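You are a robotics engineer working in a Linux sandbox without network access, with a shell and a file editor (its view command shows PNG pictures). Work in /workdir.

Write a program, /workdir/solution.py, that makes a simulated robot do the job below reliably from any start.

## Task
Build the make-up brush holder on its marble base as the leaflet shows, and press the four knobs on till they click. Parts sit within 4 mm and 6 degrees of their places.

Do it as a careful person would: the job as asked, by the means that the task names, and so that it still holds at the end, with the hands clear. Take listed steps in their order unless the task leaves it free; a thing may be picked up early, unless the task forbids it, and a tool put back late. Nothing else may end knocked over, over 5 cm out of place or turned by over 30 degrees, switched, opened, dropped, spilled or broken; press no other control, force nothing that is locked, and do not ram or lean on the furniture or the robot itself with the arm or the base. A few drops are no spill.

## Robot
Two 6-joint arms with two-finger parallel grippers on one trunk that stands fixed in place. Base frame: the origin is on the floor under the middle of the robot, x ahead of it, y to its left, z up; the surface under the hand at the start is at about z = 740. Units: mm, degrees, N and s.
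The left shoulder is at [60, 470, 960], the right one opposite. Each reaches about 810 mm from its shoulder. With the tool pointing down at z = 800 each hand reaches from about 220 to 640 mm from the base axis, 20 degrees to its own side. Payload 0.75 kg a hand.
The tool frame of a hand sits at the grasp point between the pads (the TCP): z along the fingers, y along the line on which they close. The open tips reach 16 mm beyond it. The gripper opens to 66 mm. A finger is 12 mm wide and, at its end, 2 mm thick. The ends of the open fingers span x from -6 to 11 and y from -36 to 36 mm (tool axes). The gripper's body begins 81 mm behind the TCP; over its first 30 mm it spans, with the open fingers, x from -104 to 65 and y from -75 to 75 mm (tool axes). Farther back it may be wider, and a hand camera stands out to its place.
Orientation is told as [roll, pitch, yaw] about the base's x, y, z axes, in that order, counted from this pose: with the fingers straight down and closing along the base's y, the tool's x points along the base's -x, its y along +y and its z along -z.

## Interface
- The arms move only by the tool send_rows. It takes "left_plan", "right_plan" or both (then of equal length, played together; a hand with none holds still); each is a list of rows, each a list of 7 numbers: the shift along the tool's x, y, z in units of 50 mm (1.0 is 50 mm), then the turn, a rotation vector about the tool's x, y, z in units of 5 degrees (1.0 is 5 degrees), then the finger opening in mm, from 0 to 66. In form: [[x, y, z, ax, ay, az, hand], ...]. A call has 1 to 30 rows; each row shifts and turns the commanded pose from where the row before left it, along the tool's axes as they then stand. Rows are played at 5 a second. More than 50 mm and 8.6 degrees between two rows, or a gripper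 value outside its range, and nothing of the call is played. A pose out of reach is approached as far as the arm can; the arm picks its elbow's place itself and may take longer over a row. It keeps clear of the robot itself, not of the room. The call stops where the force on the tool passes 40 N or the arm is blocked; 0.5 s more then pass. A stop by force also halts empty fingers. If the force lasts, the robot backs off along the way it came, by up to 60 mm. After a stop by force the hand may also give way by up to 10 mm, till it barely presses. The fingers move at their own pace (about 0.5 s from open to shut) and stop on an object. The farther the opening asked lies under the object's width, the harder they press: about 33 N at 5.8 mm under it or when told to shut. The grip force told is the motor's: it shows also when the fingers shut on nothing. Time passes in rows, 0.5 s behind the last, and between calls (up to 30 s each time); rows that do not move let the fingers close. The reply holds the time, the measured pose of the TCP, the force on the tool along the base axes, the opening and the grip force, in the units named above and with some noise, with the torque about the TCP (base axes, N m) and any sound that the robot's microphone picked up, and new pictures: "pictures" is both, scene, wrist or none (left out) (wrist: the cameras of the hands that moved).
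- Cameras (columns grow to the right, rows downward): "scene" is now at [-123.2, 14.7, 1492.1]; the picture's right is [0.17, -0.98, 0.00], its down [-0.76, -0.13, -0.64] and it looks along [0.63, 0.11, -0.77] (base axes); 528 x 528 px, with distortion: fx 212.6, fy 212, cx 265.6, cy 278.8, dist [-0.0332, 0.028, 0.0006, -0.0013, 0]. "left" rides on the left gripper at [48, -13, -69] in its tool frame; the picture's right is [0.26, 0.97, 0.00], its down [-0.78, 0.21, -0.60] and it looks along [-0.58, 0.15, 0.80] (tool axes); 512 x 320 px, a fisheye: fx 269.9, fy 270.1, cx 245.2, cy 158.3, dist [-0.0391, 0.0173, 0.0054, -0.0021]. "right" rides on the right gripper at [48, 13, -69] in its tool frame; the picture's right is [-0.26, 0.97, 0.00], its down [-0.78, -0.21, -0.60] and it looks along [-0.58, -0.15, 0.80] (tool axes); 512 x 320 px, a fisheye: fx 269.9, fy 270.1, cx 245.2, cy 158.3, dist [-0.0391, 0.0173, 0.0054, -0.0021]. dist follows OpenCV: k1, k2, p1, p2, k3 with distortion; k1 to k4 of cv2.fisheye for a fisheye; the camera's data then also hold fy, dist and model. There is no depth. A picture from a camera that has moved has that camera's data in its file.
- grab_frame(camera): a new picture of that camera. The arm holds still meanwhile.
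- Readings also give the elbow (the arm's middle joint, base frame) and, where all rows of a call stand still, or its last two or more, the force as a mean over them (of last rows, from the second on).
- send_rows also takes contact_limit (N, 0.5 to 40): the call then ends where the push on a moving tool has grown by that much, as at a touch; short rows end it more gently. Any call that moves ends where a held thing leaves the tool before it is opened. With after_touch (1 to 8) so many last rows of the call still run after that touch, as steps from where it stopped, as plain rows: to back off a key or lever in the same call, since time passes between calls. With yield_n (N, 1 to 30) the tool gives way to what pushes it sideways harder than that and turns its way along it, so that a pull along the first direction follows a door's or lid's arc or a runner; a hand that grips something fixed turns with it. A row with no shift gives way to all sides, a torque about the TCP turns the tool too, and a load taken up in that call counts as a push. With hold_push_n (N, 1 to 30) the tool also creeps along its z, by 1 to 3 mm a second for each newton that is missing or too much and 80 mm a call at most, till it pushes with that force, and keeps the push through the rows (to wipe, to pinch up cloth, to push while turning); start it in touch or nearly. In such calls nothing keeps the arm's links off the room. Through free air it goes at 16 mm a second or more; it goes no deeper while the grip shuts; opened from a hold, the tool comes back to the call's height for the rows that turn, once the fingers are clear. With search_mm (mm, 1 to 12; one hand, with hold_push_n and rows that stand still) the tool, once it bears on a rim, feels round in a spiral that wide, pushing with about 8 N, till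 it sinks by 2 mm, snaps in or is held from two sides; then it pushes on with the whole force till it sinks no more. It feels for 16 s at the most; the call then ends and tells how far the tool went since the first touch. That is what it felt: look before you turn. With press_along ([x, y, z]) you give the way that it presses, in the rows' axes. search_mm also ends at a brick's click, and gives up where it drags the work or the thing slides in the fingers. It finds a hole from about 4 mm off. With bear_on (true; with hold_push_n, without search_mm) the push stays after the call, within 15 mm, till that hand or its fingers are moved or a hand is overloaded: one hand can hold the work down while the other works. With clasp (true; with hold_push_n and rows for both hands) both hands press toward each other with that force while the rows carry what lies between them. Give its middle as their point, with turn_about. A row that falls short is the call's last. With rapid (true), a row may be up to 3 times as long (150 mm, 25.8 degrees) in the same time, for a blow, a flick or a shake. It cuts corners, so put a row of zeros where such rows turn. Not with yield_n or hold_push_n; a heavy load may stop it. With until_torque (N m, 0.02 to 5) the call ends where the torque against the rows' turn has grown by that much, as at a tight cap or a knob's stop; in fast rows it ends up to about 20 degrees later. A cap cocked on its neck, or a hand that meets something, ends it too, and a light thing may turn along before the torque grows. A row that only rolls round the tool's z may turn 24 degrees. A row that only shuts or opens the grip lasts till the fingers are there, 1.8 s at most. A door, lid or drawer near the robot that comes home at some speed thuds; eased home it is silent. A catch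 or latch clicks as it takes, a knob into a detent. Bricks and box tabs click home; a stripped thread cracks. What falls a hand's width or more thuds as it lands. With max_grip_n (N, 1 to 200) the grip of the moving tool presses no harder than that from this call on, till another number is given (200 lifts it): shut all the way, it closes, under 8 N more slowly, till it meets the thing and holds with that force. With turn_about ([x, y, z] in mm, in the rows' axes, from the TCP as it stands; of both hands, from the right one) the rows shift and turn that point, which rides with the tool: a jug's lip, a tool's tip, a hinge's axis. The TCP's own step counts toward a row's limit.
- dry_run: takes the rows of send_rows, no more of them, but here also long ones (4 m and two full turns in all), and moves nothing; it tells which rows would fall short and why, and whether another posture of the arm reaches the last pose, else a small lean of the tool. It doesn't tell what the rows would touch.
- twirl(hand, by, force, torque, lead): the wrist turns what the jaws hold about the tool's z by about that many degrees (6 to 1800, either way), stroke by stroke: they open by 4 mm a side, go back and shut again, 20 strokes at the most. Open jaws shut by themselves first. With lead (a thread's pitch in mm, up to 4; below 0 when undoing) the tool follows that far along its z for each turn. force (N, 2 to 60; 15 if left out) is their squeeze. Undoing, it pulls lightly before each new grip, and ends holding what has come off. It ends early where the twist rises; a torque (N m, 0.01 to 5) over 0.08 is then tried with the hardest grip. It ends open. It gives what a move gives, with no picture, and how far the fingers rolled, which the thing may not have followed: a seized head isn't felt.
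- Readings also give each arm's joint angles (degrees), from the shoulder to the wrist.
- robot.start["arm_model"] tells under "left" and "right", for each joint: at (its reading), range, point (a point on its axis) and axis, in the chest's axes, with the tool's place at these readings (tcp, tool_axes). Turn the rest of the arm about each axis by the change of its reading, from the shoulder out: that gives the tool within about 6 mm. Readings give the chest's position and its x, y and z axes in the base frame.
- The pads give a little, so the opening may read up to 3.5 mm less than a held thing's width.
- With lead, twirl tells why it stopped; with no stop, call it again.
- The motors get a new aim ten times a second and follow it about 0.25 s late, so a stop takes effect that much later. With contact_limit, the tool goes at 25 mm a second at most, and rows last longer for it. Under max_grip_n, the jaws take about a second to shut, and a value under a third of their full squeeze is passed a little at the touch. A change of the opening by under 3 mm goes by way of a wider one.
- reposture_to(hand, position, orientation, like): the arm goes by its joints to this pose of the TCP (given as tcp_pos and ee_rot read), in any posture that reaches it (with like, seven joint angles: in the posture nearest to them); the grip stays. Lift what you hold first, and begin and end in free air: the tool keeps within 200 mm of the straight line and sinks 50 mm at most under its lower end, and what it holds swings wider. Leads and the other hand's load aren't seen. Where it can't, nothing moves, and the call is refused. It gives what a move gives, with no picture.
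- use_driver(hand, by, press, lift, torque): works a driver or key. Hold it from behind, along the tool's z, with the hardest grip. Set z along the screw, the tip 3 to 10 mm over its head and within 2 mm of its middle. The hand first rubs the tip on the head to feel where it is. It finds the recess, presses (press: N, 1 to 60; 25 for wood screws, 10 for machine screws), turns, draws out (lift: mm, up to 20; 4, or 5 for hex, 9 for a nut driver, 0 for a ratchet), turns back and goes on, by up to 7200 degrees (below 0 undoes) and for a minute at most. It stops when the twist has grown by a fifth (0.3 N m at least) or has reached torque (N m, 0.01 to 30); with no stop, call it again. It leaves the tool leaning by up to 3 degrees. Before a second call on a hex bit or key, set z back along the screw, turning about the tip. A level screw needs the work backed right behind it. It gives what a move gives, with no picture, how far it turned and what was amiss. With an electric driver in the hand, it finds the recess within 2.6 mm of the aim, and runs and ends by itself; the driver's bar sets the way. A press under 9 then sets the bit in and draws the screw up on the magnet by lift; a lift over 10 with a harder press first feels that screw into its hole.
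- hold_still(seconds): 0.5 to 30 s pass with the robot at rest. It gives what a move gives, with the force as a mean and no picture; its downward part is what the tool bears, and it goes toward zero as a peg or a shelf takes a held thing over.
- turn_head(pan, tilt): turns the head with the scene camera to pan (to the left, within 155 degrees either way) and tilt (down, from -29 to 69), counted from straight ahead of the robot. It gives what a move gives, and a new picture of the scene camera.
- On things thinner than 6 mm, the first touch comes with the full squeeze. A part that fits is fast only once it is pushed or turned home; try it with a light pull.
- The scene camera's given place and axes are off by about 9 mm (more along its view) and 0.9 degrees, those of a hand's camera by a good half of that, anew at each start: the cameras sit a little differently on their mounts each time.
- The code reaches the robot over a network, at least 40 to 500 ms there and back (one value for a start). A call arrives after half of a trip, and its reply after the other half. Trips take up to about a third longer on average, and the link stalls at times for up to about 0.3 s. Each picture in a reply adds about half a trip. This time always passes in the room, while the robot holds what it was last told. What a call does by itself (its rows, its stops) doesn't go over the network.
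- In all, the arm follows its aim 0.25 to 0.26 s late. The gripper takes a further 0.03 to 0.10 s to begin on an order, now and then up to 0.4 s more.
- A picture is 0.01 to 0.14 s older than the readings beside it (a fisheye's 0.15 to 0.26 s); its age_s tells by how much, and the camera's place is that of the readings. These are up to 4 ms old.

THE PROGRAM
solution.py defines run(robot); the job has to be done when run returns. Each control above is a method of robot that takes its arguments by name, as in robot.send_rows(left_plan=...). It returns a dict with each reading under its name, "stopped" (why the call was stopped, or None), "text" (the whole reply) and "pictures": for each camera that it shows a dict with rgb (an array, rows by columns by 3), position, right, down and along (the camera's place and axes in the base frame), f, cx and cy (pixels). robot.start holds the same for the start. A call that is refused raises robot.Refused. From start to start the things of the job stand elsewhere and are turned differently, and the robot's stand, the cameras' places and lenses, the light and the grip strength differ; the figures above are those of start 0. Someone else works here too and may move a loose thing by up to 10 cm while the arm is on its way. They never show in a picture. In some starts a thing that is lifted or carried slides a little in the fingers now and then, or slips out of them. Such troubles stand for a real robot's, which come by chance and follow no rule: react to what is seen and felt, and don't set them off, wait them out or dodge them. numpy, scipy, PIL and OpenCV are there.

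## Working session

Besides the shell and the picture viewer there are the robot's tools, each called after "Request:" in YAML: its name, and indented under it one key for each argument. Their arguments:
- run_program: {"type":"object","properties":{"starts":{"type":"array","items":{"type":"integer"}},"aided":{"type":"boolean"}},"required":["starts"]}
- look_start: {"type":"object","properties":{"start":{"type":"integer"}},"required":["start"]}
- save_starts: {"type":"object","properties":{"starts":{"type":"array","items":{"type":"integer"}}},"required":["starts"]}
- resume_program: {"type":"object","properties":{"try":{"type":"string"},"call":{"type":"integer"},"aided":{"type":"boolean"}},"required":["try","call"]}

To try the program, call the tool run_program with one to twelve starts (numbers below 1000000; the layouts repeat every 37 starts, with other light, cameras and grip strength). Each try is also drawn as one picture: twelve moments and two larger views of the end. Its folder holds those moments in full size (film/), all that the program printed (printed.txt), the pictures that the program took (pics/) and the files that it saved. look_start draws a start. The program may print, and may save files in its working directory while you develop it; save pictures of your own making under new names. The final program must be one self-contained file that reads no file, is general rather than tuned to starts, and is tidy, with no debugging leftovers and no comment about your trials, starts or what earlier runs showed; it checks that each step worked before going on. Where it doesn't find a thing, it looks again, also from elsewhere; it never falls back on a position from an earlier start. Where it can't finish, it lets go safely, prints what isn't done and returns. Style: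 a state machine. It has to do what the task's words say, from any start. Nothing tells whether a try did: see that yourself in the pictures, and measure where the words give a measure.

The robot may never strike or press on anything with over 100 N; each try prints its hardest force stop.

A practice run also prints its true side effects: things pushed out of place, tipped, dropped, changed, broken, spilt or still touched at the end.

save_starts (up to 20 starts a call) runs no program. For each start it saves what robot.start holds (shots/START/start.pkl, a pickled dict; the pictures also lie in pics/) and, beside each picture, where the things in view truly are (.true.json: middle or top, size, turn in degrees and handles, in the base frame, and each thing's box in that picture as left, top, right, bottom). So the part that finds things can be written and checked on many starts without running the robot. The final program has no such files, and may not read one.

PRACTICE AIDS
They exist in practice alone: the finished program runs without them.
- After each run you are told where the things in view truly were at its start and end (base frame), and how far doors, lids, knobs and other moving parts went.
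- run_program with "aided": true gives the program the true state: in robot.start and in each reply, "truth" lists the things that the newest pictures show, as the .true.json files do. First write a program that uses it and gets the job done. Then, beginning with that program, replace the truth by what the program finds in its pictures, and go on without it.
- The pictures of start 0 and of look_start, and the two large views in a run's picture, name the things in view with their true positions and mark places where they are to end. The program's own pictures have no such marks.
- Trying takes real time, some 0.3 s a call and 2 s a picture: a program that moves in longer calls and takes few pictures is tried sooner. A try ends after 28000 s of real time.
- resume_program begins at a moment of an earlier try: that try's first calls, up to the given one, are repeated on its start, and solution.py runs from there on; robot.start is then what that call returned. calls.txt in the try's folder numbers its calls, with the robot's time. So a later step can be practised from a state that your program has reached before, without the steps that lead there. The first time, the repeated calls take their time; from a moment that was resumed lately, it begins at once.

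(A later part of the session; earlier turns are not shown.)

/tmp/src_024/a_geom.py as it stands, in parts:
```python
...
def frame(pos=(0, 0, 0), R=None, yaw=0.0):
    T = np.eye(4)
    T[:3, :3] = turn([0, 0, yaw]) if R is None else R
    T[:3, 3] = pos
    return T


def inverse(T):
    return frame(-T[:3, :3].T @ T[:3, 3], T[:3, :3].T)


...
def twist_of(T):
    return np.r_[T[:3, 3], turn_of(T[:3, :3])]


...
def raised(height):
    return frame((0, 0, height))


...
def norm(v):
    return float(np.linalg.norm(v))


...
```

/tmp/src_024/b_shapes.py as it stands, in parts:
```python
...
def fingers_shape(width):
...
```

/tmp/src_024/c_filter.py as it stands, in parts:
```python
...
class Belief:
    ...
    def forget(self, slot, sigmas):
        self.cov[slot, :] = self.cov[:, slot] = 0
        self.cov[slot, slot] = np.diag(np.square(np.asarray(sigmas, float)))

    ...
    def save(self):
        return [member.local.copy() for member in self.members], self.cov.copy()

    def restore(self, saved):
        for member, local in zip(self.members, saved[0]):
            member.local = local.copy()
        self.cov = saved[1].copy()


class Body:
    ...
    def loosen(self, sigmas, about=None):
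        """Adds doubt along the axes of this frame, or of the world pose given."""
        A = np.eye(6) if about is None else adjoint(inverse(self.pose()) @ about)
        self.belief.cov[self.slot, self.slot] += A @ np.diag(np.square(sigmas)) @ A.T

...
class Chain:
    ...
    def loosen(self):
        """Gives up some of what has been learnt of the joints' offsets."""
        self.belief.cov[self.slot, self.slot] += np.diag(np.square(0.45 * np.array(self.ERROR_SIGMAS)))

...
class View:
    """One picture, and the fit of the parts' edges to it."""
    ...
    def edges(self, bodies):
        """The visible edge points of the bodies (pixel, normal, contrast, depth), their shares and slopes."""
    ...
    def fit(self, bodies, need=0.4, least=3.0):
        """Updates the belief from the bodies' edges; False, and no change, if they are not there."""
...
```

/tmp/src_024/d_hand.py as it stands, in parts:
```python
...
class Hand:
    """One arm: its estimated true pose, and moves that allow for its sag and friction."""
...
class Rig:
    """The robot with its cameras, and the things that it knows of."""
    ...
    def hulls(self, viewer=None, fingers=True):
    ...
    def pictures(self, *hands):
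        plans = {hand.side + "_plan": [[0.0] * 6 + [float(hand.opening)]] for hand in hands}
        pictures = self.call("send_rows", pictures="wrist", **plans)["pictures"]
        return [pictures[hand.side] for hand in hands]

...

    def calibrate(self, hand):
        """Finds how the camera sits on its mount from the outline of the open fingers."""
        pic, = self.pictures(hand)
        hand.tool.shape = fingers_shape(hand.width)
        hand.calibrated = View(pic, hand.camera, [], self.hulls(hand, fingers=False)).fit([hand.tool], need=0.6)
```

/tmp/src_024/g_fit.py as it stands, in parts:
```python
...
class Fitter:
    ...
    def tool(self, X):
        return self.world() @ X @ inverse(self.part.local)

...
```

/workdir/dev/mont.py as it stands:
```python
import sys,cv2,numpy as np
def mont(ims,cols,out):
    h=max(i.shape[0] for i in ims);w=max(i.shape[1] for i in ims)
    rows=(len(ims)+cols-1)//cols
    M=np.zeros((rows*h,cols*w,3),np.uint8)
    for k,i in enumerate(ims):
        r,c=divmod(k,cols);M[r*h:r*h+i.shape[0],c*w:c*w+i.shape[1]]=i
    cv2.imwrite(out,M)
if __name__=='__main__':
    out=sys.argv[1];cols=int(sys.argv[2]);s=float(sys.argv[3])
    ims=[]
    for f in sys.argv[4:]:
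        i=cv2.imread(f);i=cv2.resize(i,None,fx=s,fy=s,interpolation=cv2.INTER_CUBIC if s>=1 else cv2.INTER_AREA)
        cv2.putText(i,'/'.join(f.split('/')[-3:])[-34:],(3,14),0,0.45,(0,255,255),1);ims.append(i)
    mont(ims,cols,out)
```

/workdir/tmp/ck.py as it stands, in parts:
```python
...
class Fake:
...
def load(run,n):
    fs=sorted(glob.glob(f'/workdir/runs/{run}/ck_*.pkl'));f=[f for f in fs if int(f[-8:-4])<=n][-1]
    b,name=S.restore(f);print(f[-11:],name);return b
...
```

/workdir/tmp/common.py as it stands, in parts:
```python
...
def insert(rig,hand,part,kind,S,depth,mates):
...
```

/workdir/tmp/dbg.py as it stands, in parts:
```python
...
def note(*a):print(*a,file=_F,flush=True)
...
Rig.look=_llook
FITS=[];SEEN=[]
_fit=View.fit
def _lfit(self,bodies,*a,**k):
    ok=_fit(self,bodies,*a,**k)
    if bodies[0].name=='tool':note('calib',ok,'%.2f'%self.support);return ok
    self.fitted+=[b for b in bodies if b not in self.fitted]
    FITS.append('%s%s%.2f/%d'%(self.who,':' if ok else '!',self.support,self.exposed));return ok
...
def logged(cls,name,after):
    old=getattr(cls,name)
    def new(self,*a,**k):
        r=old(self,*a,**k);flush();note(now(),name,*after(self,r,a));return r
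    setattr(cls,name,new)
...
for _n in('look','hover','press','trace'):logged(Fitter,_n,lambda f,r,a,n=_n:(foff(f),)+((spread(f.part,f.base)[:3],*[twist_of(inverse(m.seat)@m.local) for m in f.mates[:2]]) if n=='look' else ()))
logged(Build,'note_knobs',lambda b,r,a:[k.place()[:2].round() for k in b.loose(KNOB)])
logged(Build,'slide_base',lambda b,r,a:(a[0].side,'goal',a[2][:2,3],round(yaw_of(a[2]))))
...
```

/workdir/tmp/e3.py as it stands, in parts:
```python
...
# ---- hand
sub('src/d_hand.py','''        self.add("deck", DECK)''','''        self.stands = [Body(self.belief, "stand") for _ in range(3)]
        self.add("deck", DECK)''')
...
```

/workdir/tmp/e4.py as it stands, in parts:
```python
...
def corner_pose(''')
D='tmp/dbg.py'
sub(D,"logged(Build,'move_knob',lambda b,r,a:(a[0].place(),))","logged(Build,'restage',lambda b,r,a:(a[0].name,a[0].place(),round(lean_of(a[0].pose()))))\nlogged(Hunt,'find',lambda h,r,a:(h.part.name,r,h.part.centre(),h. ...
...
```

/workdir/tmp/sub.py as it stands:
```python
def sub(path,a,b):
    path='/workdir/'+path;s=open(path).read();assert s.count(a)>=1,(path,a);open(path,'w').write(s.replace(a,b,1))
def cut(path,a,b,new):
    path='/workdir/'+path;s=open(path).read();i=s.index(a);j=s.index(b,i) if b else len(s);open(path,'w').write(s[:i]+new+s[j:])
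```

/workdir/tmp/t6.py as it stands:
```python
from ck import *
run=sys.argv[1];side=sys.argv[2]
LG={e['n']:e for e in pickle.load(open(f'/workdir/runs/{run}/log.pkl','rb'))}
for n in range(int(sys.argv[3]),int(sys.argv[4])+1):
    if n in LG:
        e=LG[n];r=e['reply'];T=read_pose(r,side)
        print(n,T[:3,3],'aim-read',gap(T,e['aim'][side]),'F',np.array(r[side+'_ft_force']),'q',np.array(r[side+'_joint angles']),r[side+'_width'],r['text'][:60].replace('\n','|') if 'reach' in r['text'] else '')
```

```bash
cd /workdir/tmp; sed -i "s/print(n,T\[:3,3\],'aim-read'/print(n,len(e['args'].get(side+'_plan',[])),T[:3,3],'est',e['pose'][side][:3,3],'aim-read'/; s/,'q',np.array(r\[side+'_joint angles'\])//" t6.py; python t6.py 024_start50 left 17 25;echo; python t6.py 024_start50 left 33 40; echo;python t6.py 024_start50 left 48 58; cd ..; python dev/mont.py tmp/m.png 3 0.6 runs/024_start50/v00{4,5,8}.jpg
```

```text
18 9 [335.   37.6 817.8] est [336.2  40.  826.9] aim-read [ 4.4 -3.4  6.9 -1.1 -0.6  0.2] F [-7.2  9.9  1.1] 32.0 
19 1 [335.1  37.5 817.8] est [336.3  39.9 826.9] aim-read [ 4.  -3.9  7.  -1.1 -0.6  0.1] F [-5.   8.2  2.4] 32.0 
20 4 [337.5  40.  771.4] est [337.4  41.8 780.1] aim-read [ 3.9 -4.4  6.8 -1.2 -0.5  0.3] F [-4.2  7.   3.5] 17.9 
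21 1 [338.   39.4 771.2] est [338.   41.2 779.9] aim-read [ 2.9 -3.4  6.3 -0.9 -0.3  0.2] F [-3.9  3.8  3.2] 17.9 
22 1 [338.5  38.1 772.4] est [337.8  39.9 781.6] aim-read [ 5.5 -5.2 20.5 -2.  -1.3  0.2] F [  6.9 -10.6  -5.9] 17.9 
23 1 [339.7  39.6 772.1] est [339.   41.4 781.3] aim-read [ 3.4 -4.5 16.2 -1.3 -1.  -0.1] F [  6.3 -10.4  -3.4] 17.9 
24 4 [340.7  38.3 771.3] est [340.1  40.1 780.4] aim-read [ 1.1 -3.2 -8.2 -0.4 -0.4 -0.9] F [-11.8  16.3  24.1] 18.9 
25 3 [343.2  38.6 771.7] est [342.6  40.4 780.8] aim-read [-0.1 -4.3  3.7 -0.8 -0.4  0.1] F [-1.3  2.3  0.2] 6.1 

33 26 [333.   60.6 819.1] est [332.4  62.9 828.1] aim-read [ 1.1 -5.8  5.  -1.  -0.6 -0.1] F [-5.7  9.   1.9] 31.7 
34 1 [333.   60.5 819.1] est [332.4  62.8 828.1] aim-read [ 1.7 -5.3  5.4 -1.  -0.6  0. ] F [-4.7  7.7  2.6] 31.7 
35 4 [328.9  62.6 771.7] est [329.2  64.5 780.6] aim-read [-1.1 -2.7  3.  -0.3 -0.  -0.2] F [-0.6 -0.7  6.9] 17.6 
36 1 [328.7  62.7 771.8] est [329.   64.6 780.7] aim-read [-0.5 -2.2  2.7 -0.3 -0.2 -0.2] F [-2.7  5.5  4.9] 17.9 
37 1 [329.8  60.8 772.7] est [329.8  62.7 781.9] aim-read [ 1.4 -4.9  5.9 -0.6 -0.7 -0.2] F [-4.9  9.6  2.2] 17.9 
38 1 [329.1  61.  772.2] est [329.1  62.9 781.4] aim-read [ 0.4 -2.5  8.5 -0.8 -0.8 -0. ] F [ 1.6 -0.9  0.2] 17.9 
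39 5 [330.1  60.5 771.5] est [330.1  62.4 780.6] aim-read [ -0.8  -1.1 -11.4  -0.2  -0.   -0.7] F [-8.4 11.9 28.2] 16.0 
40 3 [331.6  58.9 772.1] est [331.6  60.8 781.2] aim-read [-0.6 -0.1  1.1 -0.1 -0.1  0.3] F [ 1.4 -1.6 -0.3] 0.0 

48 26 [335.2  58.2 821.5] est [334.6  60.8 830.9] aim-read [-0.8 -3.8  2.4 -0.3 -0.2  0. ] F [-5.7  8.5  1.2] 31.7 
49 1 [335.3  58.1 821.3] est [334.7  60.7 830.7] aim-read [ 0.4 -4.1  4.  -0.6 -0.3 -0. ] F [-5.3  8.7  1.9] 31.7 
50 4 [329.4  60.2 775.4] est [329.8  62.2 784.4] aim-read [-0.9 -0.6 -0.7  0.   0.2 -0.2] F [ 0.7 -1.1  3. ] 17.9 
51 1 [329.3  60.3 775.2] est [329.7  62.3 784.2] aim-read [-0.5 -0.9  0.6 -0.1  0.1 -0.1] F [ 1.1 -1.3  4.4] 17.9 
52 1 [330.1  58.9 773.8] est [330.4  61.1 783.2] aim-read [ 1.2 -3.5  4.2 -0.5 -0.5 -0.5] F [-5.4  9.5  2.6] 17.9 
53 1 [329.2  60.6 771.6] est [329.5  62.8 780.9] aim-read [-0.1 -1.8  4.9 -0.4 -0.3 -0.2] F [ 3.1 -6.8  4.6] 17.6 
54 4 [327.8  58.6 761.7] est [328.2  60.7 770.9] aim-read [ 2.9 -1.9 -0.3 -0.5 -0.2  0.3] F [-3.4  4.7  9.6] 17.3 
55 3 [329.1  58.2 761.9] est [329.5  60.3 771.1] aim-read [ 1.3 -2.2  1.4 -0.4 -0.4  0.4] F [-5.8  9.3  9.6] 7.4 
56 6 [304.5  52.6 761.8] est [305.   54.6 770.8] aim-read [-10.3 -14.2  17.6  -1.9  -0.4  -0.9] F [10.2 -9.3 -4.1] 7.4 
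57 1 [304.5  52.8 761.8] est [305.   54.8 770.8] aim-read [ 3.  -5.4 11.5 -1.2 -0.8 -0. ] F [ 3.6 -5.  -1.3] 7.4 
58 2 [304.3  53.1 761.9] est [304.8  55.1 770.9] aim-read [ 3.2 -5.7 11.4 -1.3 -0.8 -0. ] F [-2.2  2.  -0.7] 19.5 
```

View /workdir/tmp/m.png

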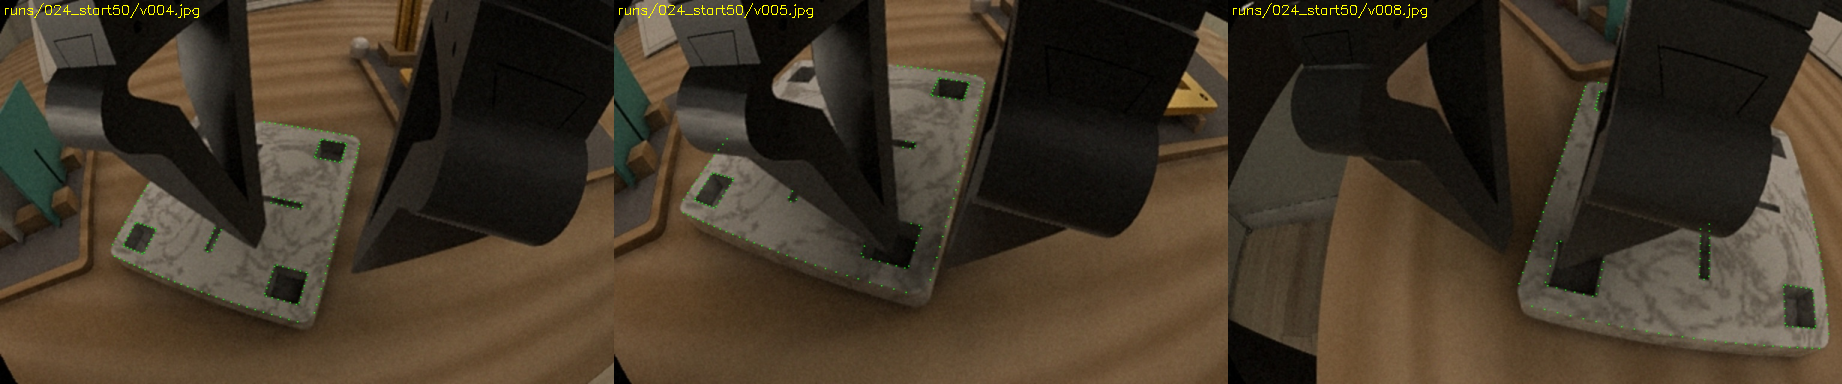

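```bash
cd /workdir/tmp; cat > t27.py <<'EOF'
from ck import *
import io,contextlib
for d in sorted(glob.glob('/workdir/runs/024_start*')):
    run=d.split('/')[-1];o=[]
    cal=[l.split()[2] for l in open(d+'/log.txt') if l.startswith('calib')]
    with contextlib.redirect_stdout(io.StringIO()):b0=load(run,17);b1=load(run,9999)
    for k in(0,1):
        h0,h1=b0.rig.hands[k],b1.rig.hands[k]
        o+=[h0.side[0],cal[k],(h0.camera.local[:3,3]-Hand.MOUNTS[h0.side][:3,3]),(h1.camera.local[:3,3]-h0.camera.local[:3,3]),np.sqrt(np.diag(b0.rig.belief.cov)[h0.camera.slot])[:3]]
    print(run[9:],*o)
EOF
python t27.py; ls ../runs/024_start50/pics | head -8
```

```text
40 l 0.96 [ 4.9  1.4 -1.8] [0.  0.3 0.3] [0.3 0.2 0.2] r 0.93 [-6.8 -0.1  9.4] [ 0.1 -0.   0.1] [0.2 0.2 0.1]
43 l 0.98 [-4.8  3.3 -0. ] [0.1 0.1 0.2] [0.2 0.2 0.1] r 0.94 [-4.9 -1.2  3.2] [ 0.1 -0.1  0.2] [0.2 0.2 0.1]
45 l 0.93 [ 1.1 -4.9 -1.3] [0.3 0.3 0.4] [0.3 0.2 0.2] r 0.94 [-2.3 -0.2 -1. ] [0.3 0.  0.5] [0.3 0.2 0.2]
47 l 0.93 [ 2.4 -0.1 -4.7] [0.3 0.3 0.4] [0.3 0.2 0.2] r 0.85 [  0.    8.3 -10.3] [ 0.2 -0.2  0.5] [0.3 0.2 0.2]
49 l 0.98 [ 1.   2.3 -4.5] [0.2 0.1 0.6] [0.3 0.2 0.2] r 0.97 [  2.5   1.1 -14.8] [ 0.2 -0.3  0.5] [0.3 0.3 0.2]
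50 l 0.71 [-0.1 -1.9 -1.3] [ 0.4  0.6 -1.2] [0.3 0.2 0.2] r 0.81 [ 1.2 -0.9 -9.7] [0.  0.3 0.5] [0.3 0.2 0.2]
51 l 0.98 [0.  2.9 3.3] [ 0.1 -0.1  0.4] [0.3 0.2 0.2] r 0.96 [-2.6 -3.7 -0.6] [ 0.3 -0.1  0.5] [0.3 0.2 0.2]
52 l 0.93 [ 9.6 -2.6 -2.4] [ 0.1 -0.1  0.4] [0.4 0.2 0.2] r 0.92 [ 0.6 -0.4  0.8] [ 0.1 -0.3 -0. ] [0.3 0.2 0.2]
53 l 0.96 [-8.5  5.2  3. ] [0.2 0.2 0.2] [0.2 0.2 0.1] r 0.95 [-3.9  3.3 -4.3] [ 0.3 -0.1  0.2] [0.3 0.2 0.2]
54 l 0.97 [ 0.8 -0.4 -3.5] [ 0.3 -0.2  0.6] [0.3 0.2 0.2] r 0.89 [2.7 3.4 4.2] [ 0.2 -0.4 -0.1] [0.3 0.2 0.2]
55 l 0.97 [-0.9  2.4  2. ] [ 0.2 -0.   0.5] [0.3 0.2 0.2] r 0.89 [-10.8  -4.1   4.4] [ 0.2 -0.3  0.4] [0.2 0.2 0.1]
85 l 0.92 [-1.7  2.7 -4.7] [0.1 0.1 0.6] [0.3 0.2 0.2] r 0.95 [-2.4 -1.5  1.1] [ 0.3 -0.6  0.1] [0.3 0.2 0.2]
000_left.json
000_left.png
000_right.json
000_right.png
000_scene.json
000_scene.png
005_left.json
005_left.png
```

```bash
cd /workdir/tmp; cat > t28.py <<'EOF'
from ck import *
import io,contextlib
S.note=lambda *a:0
def cal(run,side,zs):
    L=pickle.load(open(f'/workdir/runs/{run}/log.pkl','rb'))
    e=[e for e in L if e['args'].get('pictures')=='wrist' and side+'_plan' in e['args']][0]
    R=Fake();R.start=dict(e['reply']);rig=Rig(R);h=getattr(rig,side)
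    p=sorted(glob.glob(f'/workdir/runs/{run}/pics/*_{side}.png'))[1][:-4]
    pic=json.load(open(p+'.json'));pic['rgb']=cv2.imread(p+'.png')[...,::-1].copy()
    h.tool.shape=fingers_shape(h.width);v=View(pic,h.camera,[],rig.hulls(h,fingers=False));s=rig.belief.save();out=[]
    for z in zs:
        rig.belief.restore(s);h.camera.local=h.camera.local@raised(z);v.fit([h.tool],need=0.3)
        out.append((v.support,v.exposed,(inverse(Hand.MOUNTS[side])@h.camera.local)[:3,3]))
    return out,v,h
if __name__=='__main__':
  for d in sorted(glob.glob('/workdir/runs/024_start*')+glob.glob('/workdir/runs/019_start*')):
    run=d.split('/')[-1]
    for side in('left','right'):
        o,v,h=cal(run,side,(0,-8,8,-16,16))
        best=max(o,key=lambda x:x[0])
        if o[0][0]<0.9 or norm(best[2]-o[0][2])>0.7:print(run,side,*['%.2f/%d %s'%x for x in o])
EOF
python t28.py
```

```text
019_start1 left 0.87/33 [-2.1  1.1 -0.7] 0.87/33 [-2.1  1.1 -0.7] 0.88/33 [-2.2  1.  -0.7] 0.87/33 [-2.1  1.1 -0.7] 0.88/33 [-2.2  1.  -0.7]
019_start1 right 0.88/33 [ 4.6  1.1 -1. ] 0.88/33 [ 4.6  1.1 -1. ] 0.88/33 [ 4.6  1.1 -1. ] 0.88/33 [ 4.6  1.1 -1. ] 0.88/33 [ 4.6  1.1 -0.9]
019_start10 left 0.87/33 [-5.7 -0.8 -4.3] 0.87/33 [-5.7 -0.8 -4.3] 0.87/33 [-5.7 -0.8 -4.3] 0.87/33 [-5.6 -0.8 -4.3] 0.87/33 [-5.7 -0.9 -4.3]
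019_start10 right 0.87/33 [6.2 4.4 4.6] 0.74/33 [6.9 4.7 4.5] 0.87/33 [6.2 4.4 4.6] 0.30/33 [8.6 6.1 6.8] 0.87/33 [6.2 4.4 4.6]
019_start2 right 0.89/33 [-2.6  3.5 -0.8] 0.89/33 [-2.6  3.5 -0.8] 0.89/33 [-2.6  3.5 -0.8] 0.90/33 [-2.6  3.5 -0.8] 0.89/33 [-2.6  3.5 -0.8]
024_start47 right 0.85/33 [ 7.9  4.4 -9.6] 0.74/33 [ 4.6  2.9 -3.7] 0.85/33 [ 7.9  4.4 -9.6] 0.74/33 [ 4.6  2.9 -3.7] 0.67/32 [ 9.5 -2.3 10.7]
024_start50 left 0.71/33 [-1.8  0.5 -1.3] 0.71/33 [-1.7  0.5 -1.4] 0.71/33 [-1.9  0.4 -1.2] 0.71/33 [-1.5  0.7 -1.5] 0.71/33 [-1.8  0.5 -1.3]
024_start50 right 0.81/33 [-1.1  5.  -8.3] 0.81/33 [-1.1  5.  -8.3] 0.81/33 [-1.1  5.  -8.3] 0.81/33 [-1.1  5.  -8.3] 0.80/33 [-1.1  5.  -8.3]
024_start54 right 0.89/32 [ 2.6 -5.3  1.3] 0.89/32 [ 2.6 -5.3  1.3] 0.89/32 [ 2.6 -5.3  1.3] 0.89/32 [ 2.6 -5.3  1.3] 0.73/32 [ 3.5 -4.9  1.2]
024_start55 right 0.89/33 [-1.2  6.6 10.4] 0.32/33 [-2.8  7.4 14. ] 0.89/33 [-1.2  6.6 10.4] 0.50/33 [ 4.2 11.2 -9.4] 0.89/33 [-1.2  6.6 10.4]
```

```bash
cd /workdir/tmp; cat > t29.py <<'EOF'
from t28 import *
ims=[]
for run in('024_start50','024_start49'):
    o,v,h=cal(run,'left',(0,))
    im=cv2.resize((255*(v.pic['rgb'][...,::-1]/255.)**.5).astype(np.uint8),None,fx=3,fy=3,interpolation=cv2.INTER_CUBIC)
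    m,sh,_=v.edges([h.tool])
    for p in m[:,:2]:cv2.circle(im,tuple(int(a) for a in(p+.5)*3),1,(0,255,0),-1)
    ims.append(im[::-1,::-1][:620]);print({k:v.pic[k] for k in('f','fy','cx','cy','dist')},h.width)
cv2.imwrite('m.png',np.vstack(ims))
EOF
python t29.py
```

```text
{'f': 269.9, 'fy': 270.1, 'cx': 245.2, 'cy': 158.3, 'dist': [-0.0391, 0.0173, 0.0054, -0.0021]} 65.9
{'f': 269.9, 'fy': 270.1, 'cx': 245.2, 'cy': 158.3, 'dist': [-0.0391, 0.0173, 0.0054, -0.0021]} 66.1
```

View /workdir/tmp/m.png

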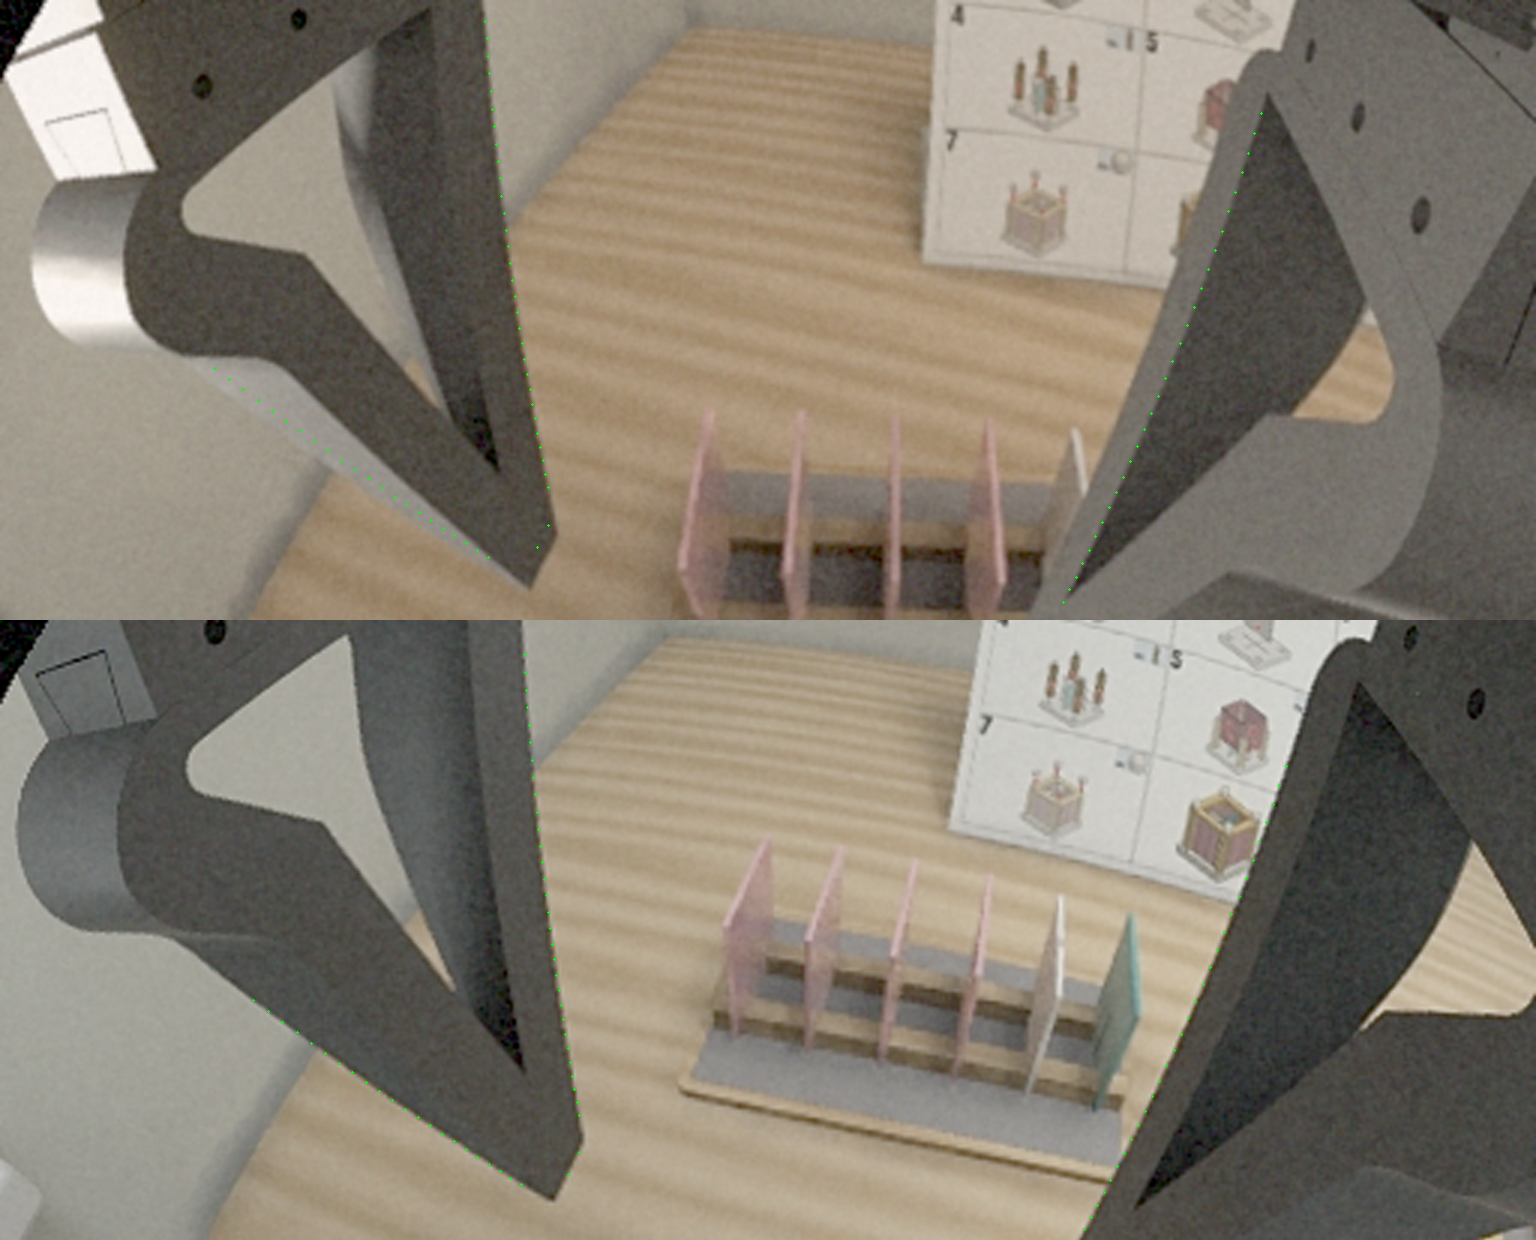

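```bash
cd /workdir/tmp; cat > t30.py <<'EOF'
from t28 import *
import time
def multi(run,side,n=40):
    o,v,h=cal(run,side,());rig=h.rig;s=rig.belief.save();rng=np.random.default_rng(1);res=[]
    for k in range(n):
        rig.belief.restore(s);h.camera.local=h.camera.local@frame(rng.normal(0,1.2,3)*(3.5,3.5,7));rig.belief.forget(h.camera.slot,[1.5,1.5,3,.3,.35,.3])
        if v.fit([h.tool],need=0.3):res.append((v.support,twist_of(inverse(Hand.MOUNTS[side])@h.camera.local)))
    res.sort(key=lambda x:-x[0]);kept=[]
    for r in res:
        if all(norm(r[1][:3]-k[1][:3])>1.5 for k in kept):kept.append(r)
    print(run,side,*['%.2f %s'%k for k in kept[:4]])
for run,side in(('024_start50','left'),('024_start50','right'),('024_start47','right'),('024_start55','right'),('019_start10','right')):multi(run,side,60)
EOF
python t30.py
```

```text
024_start50 left 0.76 [ 0.6  2.  -3.  -0.1 -0.8  1. ] 0.74 [-3.4  3.6 -9.8 -0.2  0.2  0.2] 0.72 [-2.   0.4 -1.2 -0.2  0.6 -0. ] 0.60 [-5.  -3.  10.  -0.2  0.6 -0.1]
024_start50 right 0.81 [-1.   5.1 -8.3  0.2 -0.6  0.5] 0.67 [ 0.1 -1.5  6.1  0.3  0.4 -0.1] 0.63 [-5.   3.   0.1  0.2  0.4 -0.3] 0.51 [ 2.2  4.5  0.2  0.1 -0.4  0.3]
024_start47 right 0.85 [ 8.1  4.4 -9.5 -0.2 -0.2 -0.4] 0.74 [ 4.4  2.8 -3.7 -0.2  0.7 -1. ] 0.66 [ 9.3 -2.4 10.7 -0.2 -0.5  0.1] 0.65 [10.5 -1.9  6.4 -0.1 -0.2 -0.1]
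024_start55 right 0.89 [-1.2  6.5 10.4 -0.1 -0.2  0. ] 0.82 [-5.2  3.8 19.9 -0.1  0.6 -0.5] 0.63 [ 0.2  7.6  6.9 -0.1 -0.3  0.3] 0.56 [-1.6  3.9 12.9 -0.1 -0.1  0. ]
019_start10 right 0.88 [ 6.1  4.4  4.6 -0.3  0.3 -0.3] 0.66 [ 2.4  2.4 11.5 -0.2  1.  -0.9] 0.61 [ 4.3  6.8 -1.2 -0.2  0.6 -0.7] 0.58 [ 2.3 10.2 -8.8 -0.   0.8 -1.2]
```

```bash
cd /workdir/tmp; cat > t31.py <<'EOF'
from t28 import *
def pics(run,side,wanted):
    L=pickle.load(open(f'/workdir/runs/{run}/log.pkl','rb'))
    num=sorted({int(os.path.basename(f).split('_')[0]) for f in glob.glob(f'/workdir/runs/{run}/pics/*.png')})[1:]
    E=[e for e in L if e['args'].get('pictures')=='wrist'];out=[]
    for w in wanted:
        for e,n in zip(E,num):
            if side+'_plan' in e['args'] and abs(e['args'][side+'_plan'][0][6]-w)<.1:
                p=f'/workdir/runs/{run}/pics/{n:03d}_{side}';pic=json.load(open(p+'.json'));pic['rgb']=cv2.imread(p+'.png')[...,::-1].copy()
                out.append((pic,e['reply'][side+'_width']));break
    return out
if __name__=='__main__':
  for run,side in(('024_start50','left'),('024_start50','right'),('024_start47','right'),('024_start49','left'),('024_start55','right'),('024_start52','left'),('024_start43','right')):
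    o,v,h=cal(run,side,());rig=h.rig;s=rig.belief.save();out=[]
    for pic,w in pics(run,side,(66,46,36,32,22)):
        rig.belief.restore(s);h.width=w;h.tool.shape=fingers_shape(w);v=View(pic,h.camera,[],rig.hulls(h,fingers=False));v.fit([h.tool],need=.3)
        out.append('%d:%.2f/%d%s'%(w+.5,v.support,v.exposed,(inverse(Hand.MOUNTS[side])@h.camera.local)[:3,3]))
    print(run,side,*out)
EOF
python t31.py
```

```text
024_start50 left 66:0.71/33[-1.8  0.5 -1.3] 36:0.76/33[-3.2  3.7 -9.8] 32:0.90/33[ -3.4   3.7 -10.3] 22:0.62/31[ -3.    3.9 -10.7]
024_start50 right 66:0.81/33[-1.1  5.  -8.3] 46:0.97/33[-1.1  5.1 -8.7] 32:0.93/33[-1.2  5.2 -8.8]
024_start47 right 66:0.85/33[ 7.9  4.4 -9.6] 46:0.97/33[ 8.   4.4 -9.5] 32:0.95/29[  7.9   4.6 -10.2]
024_start49 left 66:0.98/33[ 2.4  2.3 -3.8] 46:0.95/33[ 2.5  2.3 -4.1] 36:0.94/33[ 2.5  2.3 -4. ] 32:0.96/33[ 2.5  2.4 -4.1] 22:0.84/33[ 2.5  2.5 -4.7]
024_start55 right 66:0.89/33[-1.2  6.6 10.4] 46:0.68/32[-2.1  5.7 13.1] 32:0.67/32[-2.2  5.3 14.5]
024_start52 left 66:0.93/32[-0.1 -6.5 -7.8] 46:0.97/32[-0.1 -6.4 -8. ] 36:0.95/32[ 0.1 -6.5 -7.8] 32:0.95/32[ 0.2 -6.4 -8. ] 22:0.89/32[ 0.6 -6.5 -8. ]
024_start43 right 66:0.94/33[-0.1  2.1  5.5] 46:0.80/32[0.1 2.1 5.6] 32:0.87/32[0.2 2.2 5.3]
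```

```bash
cd /workdir/tmp; python - <<'EOF'
from sub import *
cut('src/d_hand.py','    def calibrate(self, hand):',None,'''    def calibrate(self, hand):
        """Finds how the camera sits on its mount from the outline of the fingers at three openings."""
        shots, results = [], []
        for opening in (34.0, 50.0, 66.0):
            hand.grip(opening, 3)
            view = View(*self.pictures(hand), hand.camera, [], self.hulls(hand, fingers=False))
            shots.append((view, fingers_shape(hand.width)))
        start = self.belief.save()
        for first, shift in itertools.product(range(len(shots)), (0, -9, 9)):
            self.belief.restore(start)
            hand.camera.local = hand.camera.local @ raised(shift)
            for view, hand.tool.shape in shots[first:] + shots[:first]:
                view.fit([hand.tool])
            results.append((np.mean([view.support for view, _ in shots]) - abs(shift) / 900, self.belief.save()))
        support, best = max(results, key=lambda result: result[0])
        hand.calibrated = support > 0.72
        self.belief.restore(best if hand.calibrated else start)
        hand.camera.loosen([0.2, 0.2, 0.2, 0, 0, 0])
''')
sub('tmp/dbg.py',"    if bodies[0].name=='tool':note('calib',ok,'%.2f'%self.support);return ok","    if bodies[0].name=='tool':CAL.append(self.support);return ok")
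sub('tmp/dbg.py',"FITS=[];SEEN=[]","FITS=[];SEEN=[];CAL=[]")
sub('tmp/dbg.py',"logged(Build,'note_knobs'","logged(Rig,'calibrate',lambda r,_,a:(a[0].side,a[0].calibrated,(inverse(Hand.MOUNTS[a[0].side])@a[0].camera.local)[:3,3],sorted(np.reshape(CAL[-27:],(9,3)).mean(1).round(2).tolist())[::-2]))\nlogged(Build,'note_knobs'")
EOF
cd ..; python dev/build.py tmp/dbg.py; cd tmp; cat > t32.py <<'EOF'
from t31 import *
import time
S.note=lambda *a:print(run,*a[2:])
for run in sys.argv[1:]:
  for side in('left','right'):
    o,v,h=cal(run,side,());P=pics(run,side,(32,46,66))
    if len(P)<3:continue
    def grip(*a):h.pic,h.width=P.pop(0)
    h.grip=grip;h.rig.pictures=lambda h:[h.pic];h.rig.calibrate(h)
EOF
(python t32.py 024_start{40,43,45,47,49,50} > a.txt & python t32.py 024_start{51,52,53,54,55,85} > b.txt; wait); cat a.txt b.txt
```

```text
024_start40 left True [ 2.8 -2.3 -4.2] [0.96, 0.96, 0.96, 0.96, 0.96]
024_start40 right True [ 1.8 -0.4 11.6] [0.94, 0.94, 0.94, 0.75, 0.44]
024_start43 right True [0.1 2.2 5.5] [0.87, 0.87, 0.87, 0.87, 0.87]
024_start45 left True [-4.3 -1.1 -2.3] [0.94, 0.94, 0.94, 0.94, 0.94]
024_start45 right True [0.7 2.2 0.8] [0.95, 0.95, 0.95, 0.95, 0.95]
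024_start47 right True [ 8.   4.4 -9.6] [0.92, 0.91, 0.91, 0.91, 0.52]
024_start49 left True [ 2.4  2.4 -3.9] [0.96, 0.96, 0.96, 0.96, 0.96]
024_start49 right True [  0.6   6.7 -13.5] [0.97, 0.97, 0.97, 0.97, 0.62]
024_start50 right True [-1.   5.1 -8.5] [0.9, 0.9, 0.9, 0.89, 0.89]
024_start51 left True [ 2.6 -1.4  3.1] [0.96, 0.96, 0.96, 0.96, 0.96]
024_start51 right True [-2.7  3.   1.5] [0.95, 0.95, 0.94, 0.94, 0.94]
024_start52 left True [-0.3 -6.4 -7.9] [0.95, 0.95, 0.95, 0.95, 0.62]
024_start52 right True [-0.5 -0.9  0.5] [0.93, 0.93, 0.93, 0.93, 0.93]
024_start53 left True [2.8 5.9 7.9] [0.94, 0.94, 0.94, 0.59, 0.43]
024_start53 right True [ 4.4  4.8 -1.7] [0.9, 0.9, 0.68, 0.57, 0.53]
024_start54 left True [-0.3  1.3 -3.4] [0.95, 0.95, 0.95, 0.95, 0.95]
024_start54 right True [ 2.7 -5.2  1.4] [0.91, 0.91, 0.91, 0.91, 0.91]
024_start55 right True [-1.2  6.6 10.3] [0.91, 0.91, 0.62, 0.33, 0.24]
024_start85 right True [-0.8  1.5  2.4] [0.95, 0.95, 0.95, 0.95, 0.95]
```

```bash
cd /workdir/tmp; sed -i 's/(32,46,66)/(32,36,66)/' t32.py; python t32.py 024_start50; cd ..; awk '/pick white/,/release white/' runs/024_start54/log.txt | cut -c1-230 | grep -v "hover\|press" | head -50
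```

```text
024_start50 left True [-3.4  3.6 -9.9] [0.79, 0.79, 0.79, 0.64, 0.4]
[49 87s] pick white divider left [446.5 311.1 752.9] lean 1 tilt 0
       v9 white  l:0.63/20; white  l:0.57/20;
[59 106s] == carry
       v11 marbl  r:0.82/35 l:0.90/35; white  l:0.39/11 r!0.10/12 l!0.37/11 r!0.31/12 l!0.26/8 r!0.29/12;
[62 112s] look [ 6.   1.5 16.5 -0.1 -0.7  0.3] [0.8 0.3 1.3]
[62 112s] == seat white divider 0
       v13 marbl  r:0.77/36 l:0.83/33; white ABSENT l!0.23/9 r!0.22/7 l!0.22/9 r!0.33/7 l!0.24/9 r!0.32/7;
[72 128s] TROUBLE Gone('the white divider is not where it should be')
[72 128s] == recover
[72 128s] == carry_on
[72 128s] == change_view
[74 130s] == carry
       v15 marbl  r:0.70/22 l:0.83/33; white  l!0.19/9 r:0.33/8 l!0.19/9 r!0.34/8 l!0.17/9 r!0.33/8;
[75 131s] look [-0.6  0.1 -0.2  0.3  0.3 -0.2] [0.8 0.5 0.9]
[75 131s] == seat white divider 1
       v17 marbl  r:0.81/20 l:0.91/31; white  l!0.24/10 r:0.42/10 l!0.17/11 r:0.41/10 l!0.10/7 r:0.42/10;
[85 143s] look [ 3.6 -2.6  4.5  7.7 -4.3 -0.6] [0.7 0.5 0.8]
[85 143s] == seat white divider 2
       v19 marbl  r:0.72/22 l:0.85/33; white ABSENT l!0.19/10 r!0.30/8 l!0.20/10 r!0.30/8 l!0.21/9 r!0.30/8;
[95 158s] TROUBLE Gone('the white divider is not where it should be')
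[95 158s] == recover
[95 158s] == carry_on
[95 158s] == change_view
[97 161s] == carry
       v21 marbl  r:0.75/35 l:0.85/33; white ABSENT l!0.21/9 r!0.29/7 l!0.22/9 r!0.29/7 l!0.22/9 r!0.29/7;
[98 162s] TROUBLE Gone('the white divider is not where it should be')
[98 162s] == recover
[98 162s] == carry_on
[98 162s] == change_view
[100 165s] == carry
       v23 marbl  r:0.76/26 l:0.85/33; white  l!0.22/9 r:0.31/8 l!0.22/9 r!0.31/8 l!0.20/9 r!0.31/8;
[101 166s] look [ 0.4  0.2 -0.3 -0.   0.3  0.1] [0.7 0.7 1.1]
[101 166s] == seat white divider 3
       v25 marbl  r:0.74/27 l:0.85/34; white  l!0.25/10 r:0.31/8 l!0.25/10 r!0.32/8 l!0.25/10 r!0.32/8;
[111 182s] look [0.7 0.3 0.3 0.1 0.5 0. ] [0.7 0.7 0.9]
[111 182s] == release white divider 4
```

```bash
cd /workdir; awk '/pick pink/{n++} n==1' runs/024_start55/log.txt | cut -c1-250 | grep -v "hover" | sed 's/marbl[^;]*;//' | head -90 | cut -c1-170
```

```text
[206 341s] pick pink pane left [436.1 296.5 753.1] lean 1 tilt 0
       v59 pink  l:0.63/15; pink  l:0.63/17;
[216 358s] == carry
       v61  pink  l:0.50/11 r:0.58/10; post  r:0.67/19 l:0.45/3; post  r:0.75/17 l:0.64/7;
[219 363s] look [ -0.9   0.5 113.1  -0.2   0.4   0. ] [0.5 0.3 0.4] [ 0.2 -0.1  0.2 -0.3  0.1 -0.3] [-0.1 -0.2  0.5 -0.2  0.  -0. ]
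[219 363s] == seat pink pane 0
       v63  pink  l:0.47/11 r:0.54/10 l:0.49/11 r:0.55/10 l:0.48/11 r:0.55/10; post  r:0.62/18 l:0.62/3; post  r:0.73/17 l:0.65/6;
[226 370s] look [ 1.4 -0.7 90.3 -0.2 -3.1  0.4] [0.4 0.3 0.3] [ 0.2 -0.1  0.2 -0.3  0.1 -0.4] [-0.  -0.3  0.4 -0.1 -0.  -0. ]
[228 374s] press [ 1.3 -0.8 84.1 -0.3 -3.1  0.1]
       v65  pink  l:0.52/11 r:0.62/10; post  r:0.59/16 l!0.00/2 r:0.59/16 l!0.00/2; post  r:0.71/17 l:0.68/7;
[229 374s] look [ 1.6 -0.8 83.9 -0.3 -3.4  0.1] [0.4 0.3 0.3] [ 0.2 -0.1  0.2 -0.5  0.1 -0.3] [ 0.  -0.3  0.4 -0.2 -0.1 -0. ]
[229 374s] == seat pink pane 1
[230 376s] press [ 1.1 -1.9 91.  -0.3 -3.3  0.2]
[236 382s] press [ 1.4  0.5 83.4 -0.1 -3.   0.5]
[237 385s] press [-0.3 -0.7 77.8 -0.  -0.2  0.5]
[238 387s] press [-0.5 -0.4 62.3  0.1 -0.1 -0.2]
       v67  pink  l:0.51/9 r:0.59/9; post  r:0.58/15 l!0.00/0; post  r:0.70/17 l:0.65/10;
[239 388s] look [-1.  -0.2 61.9  0.1  0.3 -0.2] [0.5 0.2 0.3] [ 0.2 -0.1  0.2 -0.1  0.1 -0.4] [-0.  -0.4  0.4 -0.1 -0.  -0.1]
[240 390s] press [-0.4  0.1 44.1  0.2  0.1  0.1]
[241 392s] press [-0.2 -0.2 25.3  0.2  0.1  0.2]
[242 393s] press [-0.6  0.8  9.1  0.4  0.2  0.2]
[243 395s] press [-0.5 -3.4  6.3 -0.5 -0.3  0.2]
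       v69  pink  l!0.12/4 r:0.35/5 l:0.50/3 r!0.00/2 l!0.00/4 r!0.37/5; post  r:0.70/14 l!0.00/0; post  r:0.71/17 l:0.55/14;
[244 395s] look [-1.6 -3.9  5.  -0.8  0.5  0.1] [1.1 0.3 0.5] [ 0.1 -0.1  0.1  0.9  0.7 -0.3] [-0.1 -0.4  0.5 -1.9  0.1 -0.1]
[244 395s] == seat pink pane 2
[245 401s] press [-0.3 -4.7 89.  -1.   0.4  0.2]
[251 407s] press [ 1.5 -5.5 86.3 -8.4 -3.3  0.6]
[252 408s] press [ 0.1 -1.8 84.6 -7.6 -3.   0.3]
[253 409s] press [ 2.1  0.7 81.8 -7.5 -3.1  1. ]
[255 417s] press [ 0.7 -2.7 75.6  0.  -0.1  0.8]
[256 419s] press [ 0.2 -1.  64.3  0.   0.1 -0.3]
       v71  pink #2 l:0.48/10 r:0.47/9 l:0.59/10 r:0.58/9; post  r:0.50/15 l!0.00/1 r:0.50/15 l!0.00/1; post  r:0.65/17 l:0.58/8;
[257 420s] look [ 5.1 -0.8 60.5  0.1 -2.5 -0.2] [0.5 0.3 0.4] [ 0.2 -0.1  0.1  1.2  1.2 -0.2] [-0.1 -0.5  0.4 -0.4  0.1 -0.1]
[258 422s] press [ 0.4  1.3 40.6  0.5  0.3 -0.4]
[259 423s] press [ 1.   0.1 25.4  0.4  0.2  0. ]
[260 425s] press [0.8 1.  9.2 0.5 0.2 0.1]
[261 426s] press [ 1.  -1.9  0.8 -0.  -0.1  0.3]
       v73  pink #2 l:0.39/3 r:0.31/4 l!0.00/3 r:0.57/9 l!0.00/3 r:0.56/8; post  r:0.61/16 l!0.00/0; post  r:0.77/17 l:0.58/14;
[262 427s] look [-4.  -1.9  1.6  0.   0.5  0.2] [0.7 0.4 0.5] [ 0.1 -0.   0.1  0.9  0.3 -0.2] [-0.1 -0.5  0.4 -1.3  0.1 -0.1]
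[262 427s] == change_view
[264 431s] == carry
       v75  pink  l!0.00/3 r:0.55/6 l!0.00/3 r:0.55/6 l!0.00/3 r:0.42/5; post  r:0.78/18 l!0.00/0; post  r:0.76/16 l:0.58/14;
[265 432s] look [-3.5 -1.7  0.9  0.1  0.2  0.3] [0.6 0.4 0.5] [ 0.1 -0.   0.2  1.1  0.2 -0.3] [-0.1 -0.3  0.4 -1.4  0.  -0. ]
[265 432s] == seat pink pane 3
[266 438s] press [-2.3 -1.2 85.9  0.2  0.2  0.2]
[272 444s] press [ 1.8 -2.7 83.  -0.2 -3.2 -0. ]
[273 447s] press [-0.6 -1.9 75.3  0.1  0.2  0.1]
[274 449s] press [-1.2 -0.  62.8  0.1  0.1  0.1]
       v77  pink #2 l:0.42/10 r:0.43/9 l:0.56/10 r:0.74/9; post  r:0.67/16 l!0.00/0; post  r:0.65/16 l:0.66/8;
[275 450s] look [ 4.1 -0.1 61.8  0.1 -1.  -0. ] [0.4 0.3 0.3] [-0.  -0.1  0.2  0.7  1.7 -0.3] [-0.1 -0.4  0.3 -0.4 -0.   0. ]
       v79  pink  l:0.55/10 r:0.75/10; post  r:0.70/16 l!0.00/0; post  r:0.69/15 l:0.63/8;
[276 451s] look [ 4.   0.1 61.8  0.1 -0.8 -0.1] [0.4 0.3 0.3] [-0.1 -0.1  0.2  0.4  2.  -0.4] [-0.1 -0.4  0.3 -0.1 -0.   0.1]
[276 451s] == seat pink pane 4
[277 454s] press [ 4.1 -0.6 86.5 -0.  -0.8 -0.3]
[281 458s] press [ 1.7 -0.2 84.1 -0.1 -2.8 -0.8]
       v81  pink  l:0.53/11 r:0.78/10; post  r:0.71/17 l!0.00/2; post  r:0.69/15 l:0.65/8;
[282 459s] look [ 1.3 -0.1 84.   0.  -2.3 -0.8] [0.4 0.3 0.3] [-0.1 -0.1  0.3  0.5  0.1 -0.4] [-0.1 -0.4  0.3 -0.2 -0.   0.2]
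[282 459s] == seat pink pane 5
[283 460s] press [ 1.5 -0.4 92.1  0.1 -2.3 -0.8]
[289 467s] press [ 0.2  2.1 77.5  8.2 -3.  -0.7]
[290 468s] press [-1.3 -1.  75.   7.9 -2.9 -0.7]
[292 476s] press [-1.9 -0.  75.9  0.2 -0.2 -0.4]
[293 478s] press [-2.4  1.  60.8  0.5 -0.   0. ]
       v83  pink  l:0.57/8 r:0.75/9; post  r:0.79/18 l!0.00/0; post  r:0.61/15 l:0.57/8;
[294 479s] look [-2.4  1.1 60.5  0.4 -0.   0.1] [0.4 0.3 0.3] [-0.1 -0.1  0.3  0.2 -0.  -0.3] [-0.1 -0.4  0.3  0.2  1.6  0.1]
[295 481s] press [-1.9  1.1 42.8  0.3 -0.1 -0.1]
[296 482s] press [-1.6  0.6 24.4  0.3 -0.1  0. ]
[297 484s] press [-0.9  1.2  8.6  0.2 -0.1 -0. ]
[298 485s] press [-0.2  0.5  0.5  0.  -0.2 -0. ]
       v85  pink  l:0.63/3 r:0.52/4; post  r:0.80/18 l!0.00/0; post  r:0.72/14 l:0.58/12;
[299 486s] look [ 0.2  0.6  0.1  0.2 -0.6 -0.1] [1.3 0.3 0.4] [-0.1 -0.   0.3  0.1 -0.2 -0.2] [-0.1 -0.4  0.2  0.3  2.9  0.2]
[299 486s] == release pink pane 6
[302 491s] == check
       v87  pink  r:0.61/6 l:0.48/10;
   left at [ 0.2  0.3  0.1 -0.4  1.3 -0. ]
[304 493s] == survey
[304 493s] == place_base
[304 493s] == fetch
```

```bash
cd /workdir; python - <<'EOF'
import cv2,numpy as np,sys
sys.path.insert(0,'dev');from mont import mont
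def c(run,v,h=190):
    i=cv2.imread(f'runs/{run}/v{v:03d}.jpg');g=(i[...,1].astype(int)-i[...,2]>90)&(i[...,1].astype(int)-i[...,0]>90)
    y,x=np.median(np.argwhere(g),0).astype(int)
    c=np.pad(i,((h,h),(h,h),(0,0)))[y:y+2*h,x:x+2*h].copy();cv2.putText(c,str(v),(3,14),0,.5,(0,255,255),1);return c
mont([c('024_start54',v) for v in(11,12,13,14)]+[c('024_start55',v) for v in(67,69,73,77)],4,'tmp/m.png')
EOF
grep -A3 "^\[31[0-9] .*pick\|TROUBLE Gone('the pink" runs/024_start55/log.txt | sed 's/marbl[^;]*;//' | cut -c1-200 | head -24; grep -B1 "TROUBLE Gone('the pink" runs/024_start55/log.txt | cut -c1-200
```

```text
[317 515s] TROUBLE Gone('the pink pane is not where it should be')
[317 515s] == recover
[317 515s] == carry_on
[317 515s] == change_view
--
[320 519s] TROUBLE Gone('the pink pane is not where it should be')
[320 519s] == recover
[320 519s] == carry_on
[320 519s] == change_view
--
[323 522s] TROUBLE Gone('the pink pane is not where it should be')
[323 522s] == recover
[323 522s] == carry_on
[323 522s] == change_view
--
[326 526s] TROUBLE Gone('the pink pane is not where it should be')
[326 526s] == recover
[326 526s] == carry_on
[326 526s] == change_view
       v91 marbl  r:0.89/20 l:0.48/18; pink ABSENT l!0.15/11 r!0.08/9 l!0.24/12 r!0.13/10 l!0.26/11 r!0.38/10;
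[317 515s] TROUBLE Gone('the pink pane is not where it should be')
--
       v93 marbl  r:0.78/26 l:0.45/18; pink ABSENT l!0.25/12 r!0.18/12 l!0.25/12 r!0.17/12 l!0.25/11 r!0.20/12;
[320 519s] TROUBLE Gone('the pink pane is not where it should be')
--
       v95 marbl  r:0.88/21 l:0.48/18; pink ABSENT l!0.26/12 r!0.12/10 l!0.24/12 r!0.13/10 l!0.26/11 r!0.39/10;
[323 522s] TROUBLE Gone('the pink pane is not where it should be')
--
       v97 marbl  r:0.77/27 l:0.48/18; pink ABSENT l!0.25/12 r!0.16/12 l!0.27/11 r!0.16/12 l!0.26/12 r!0.15/12;
[326 526s] TROUBLE Gone('the pink pane is not where it should be')
```

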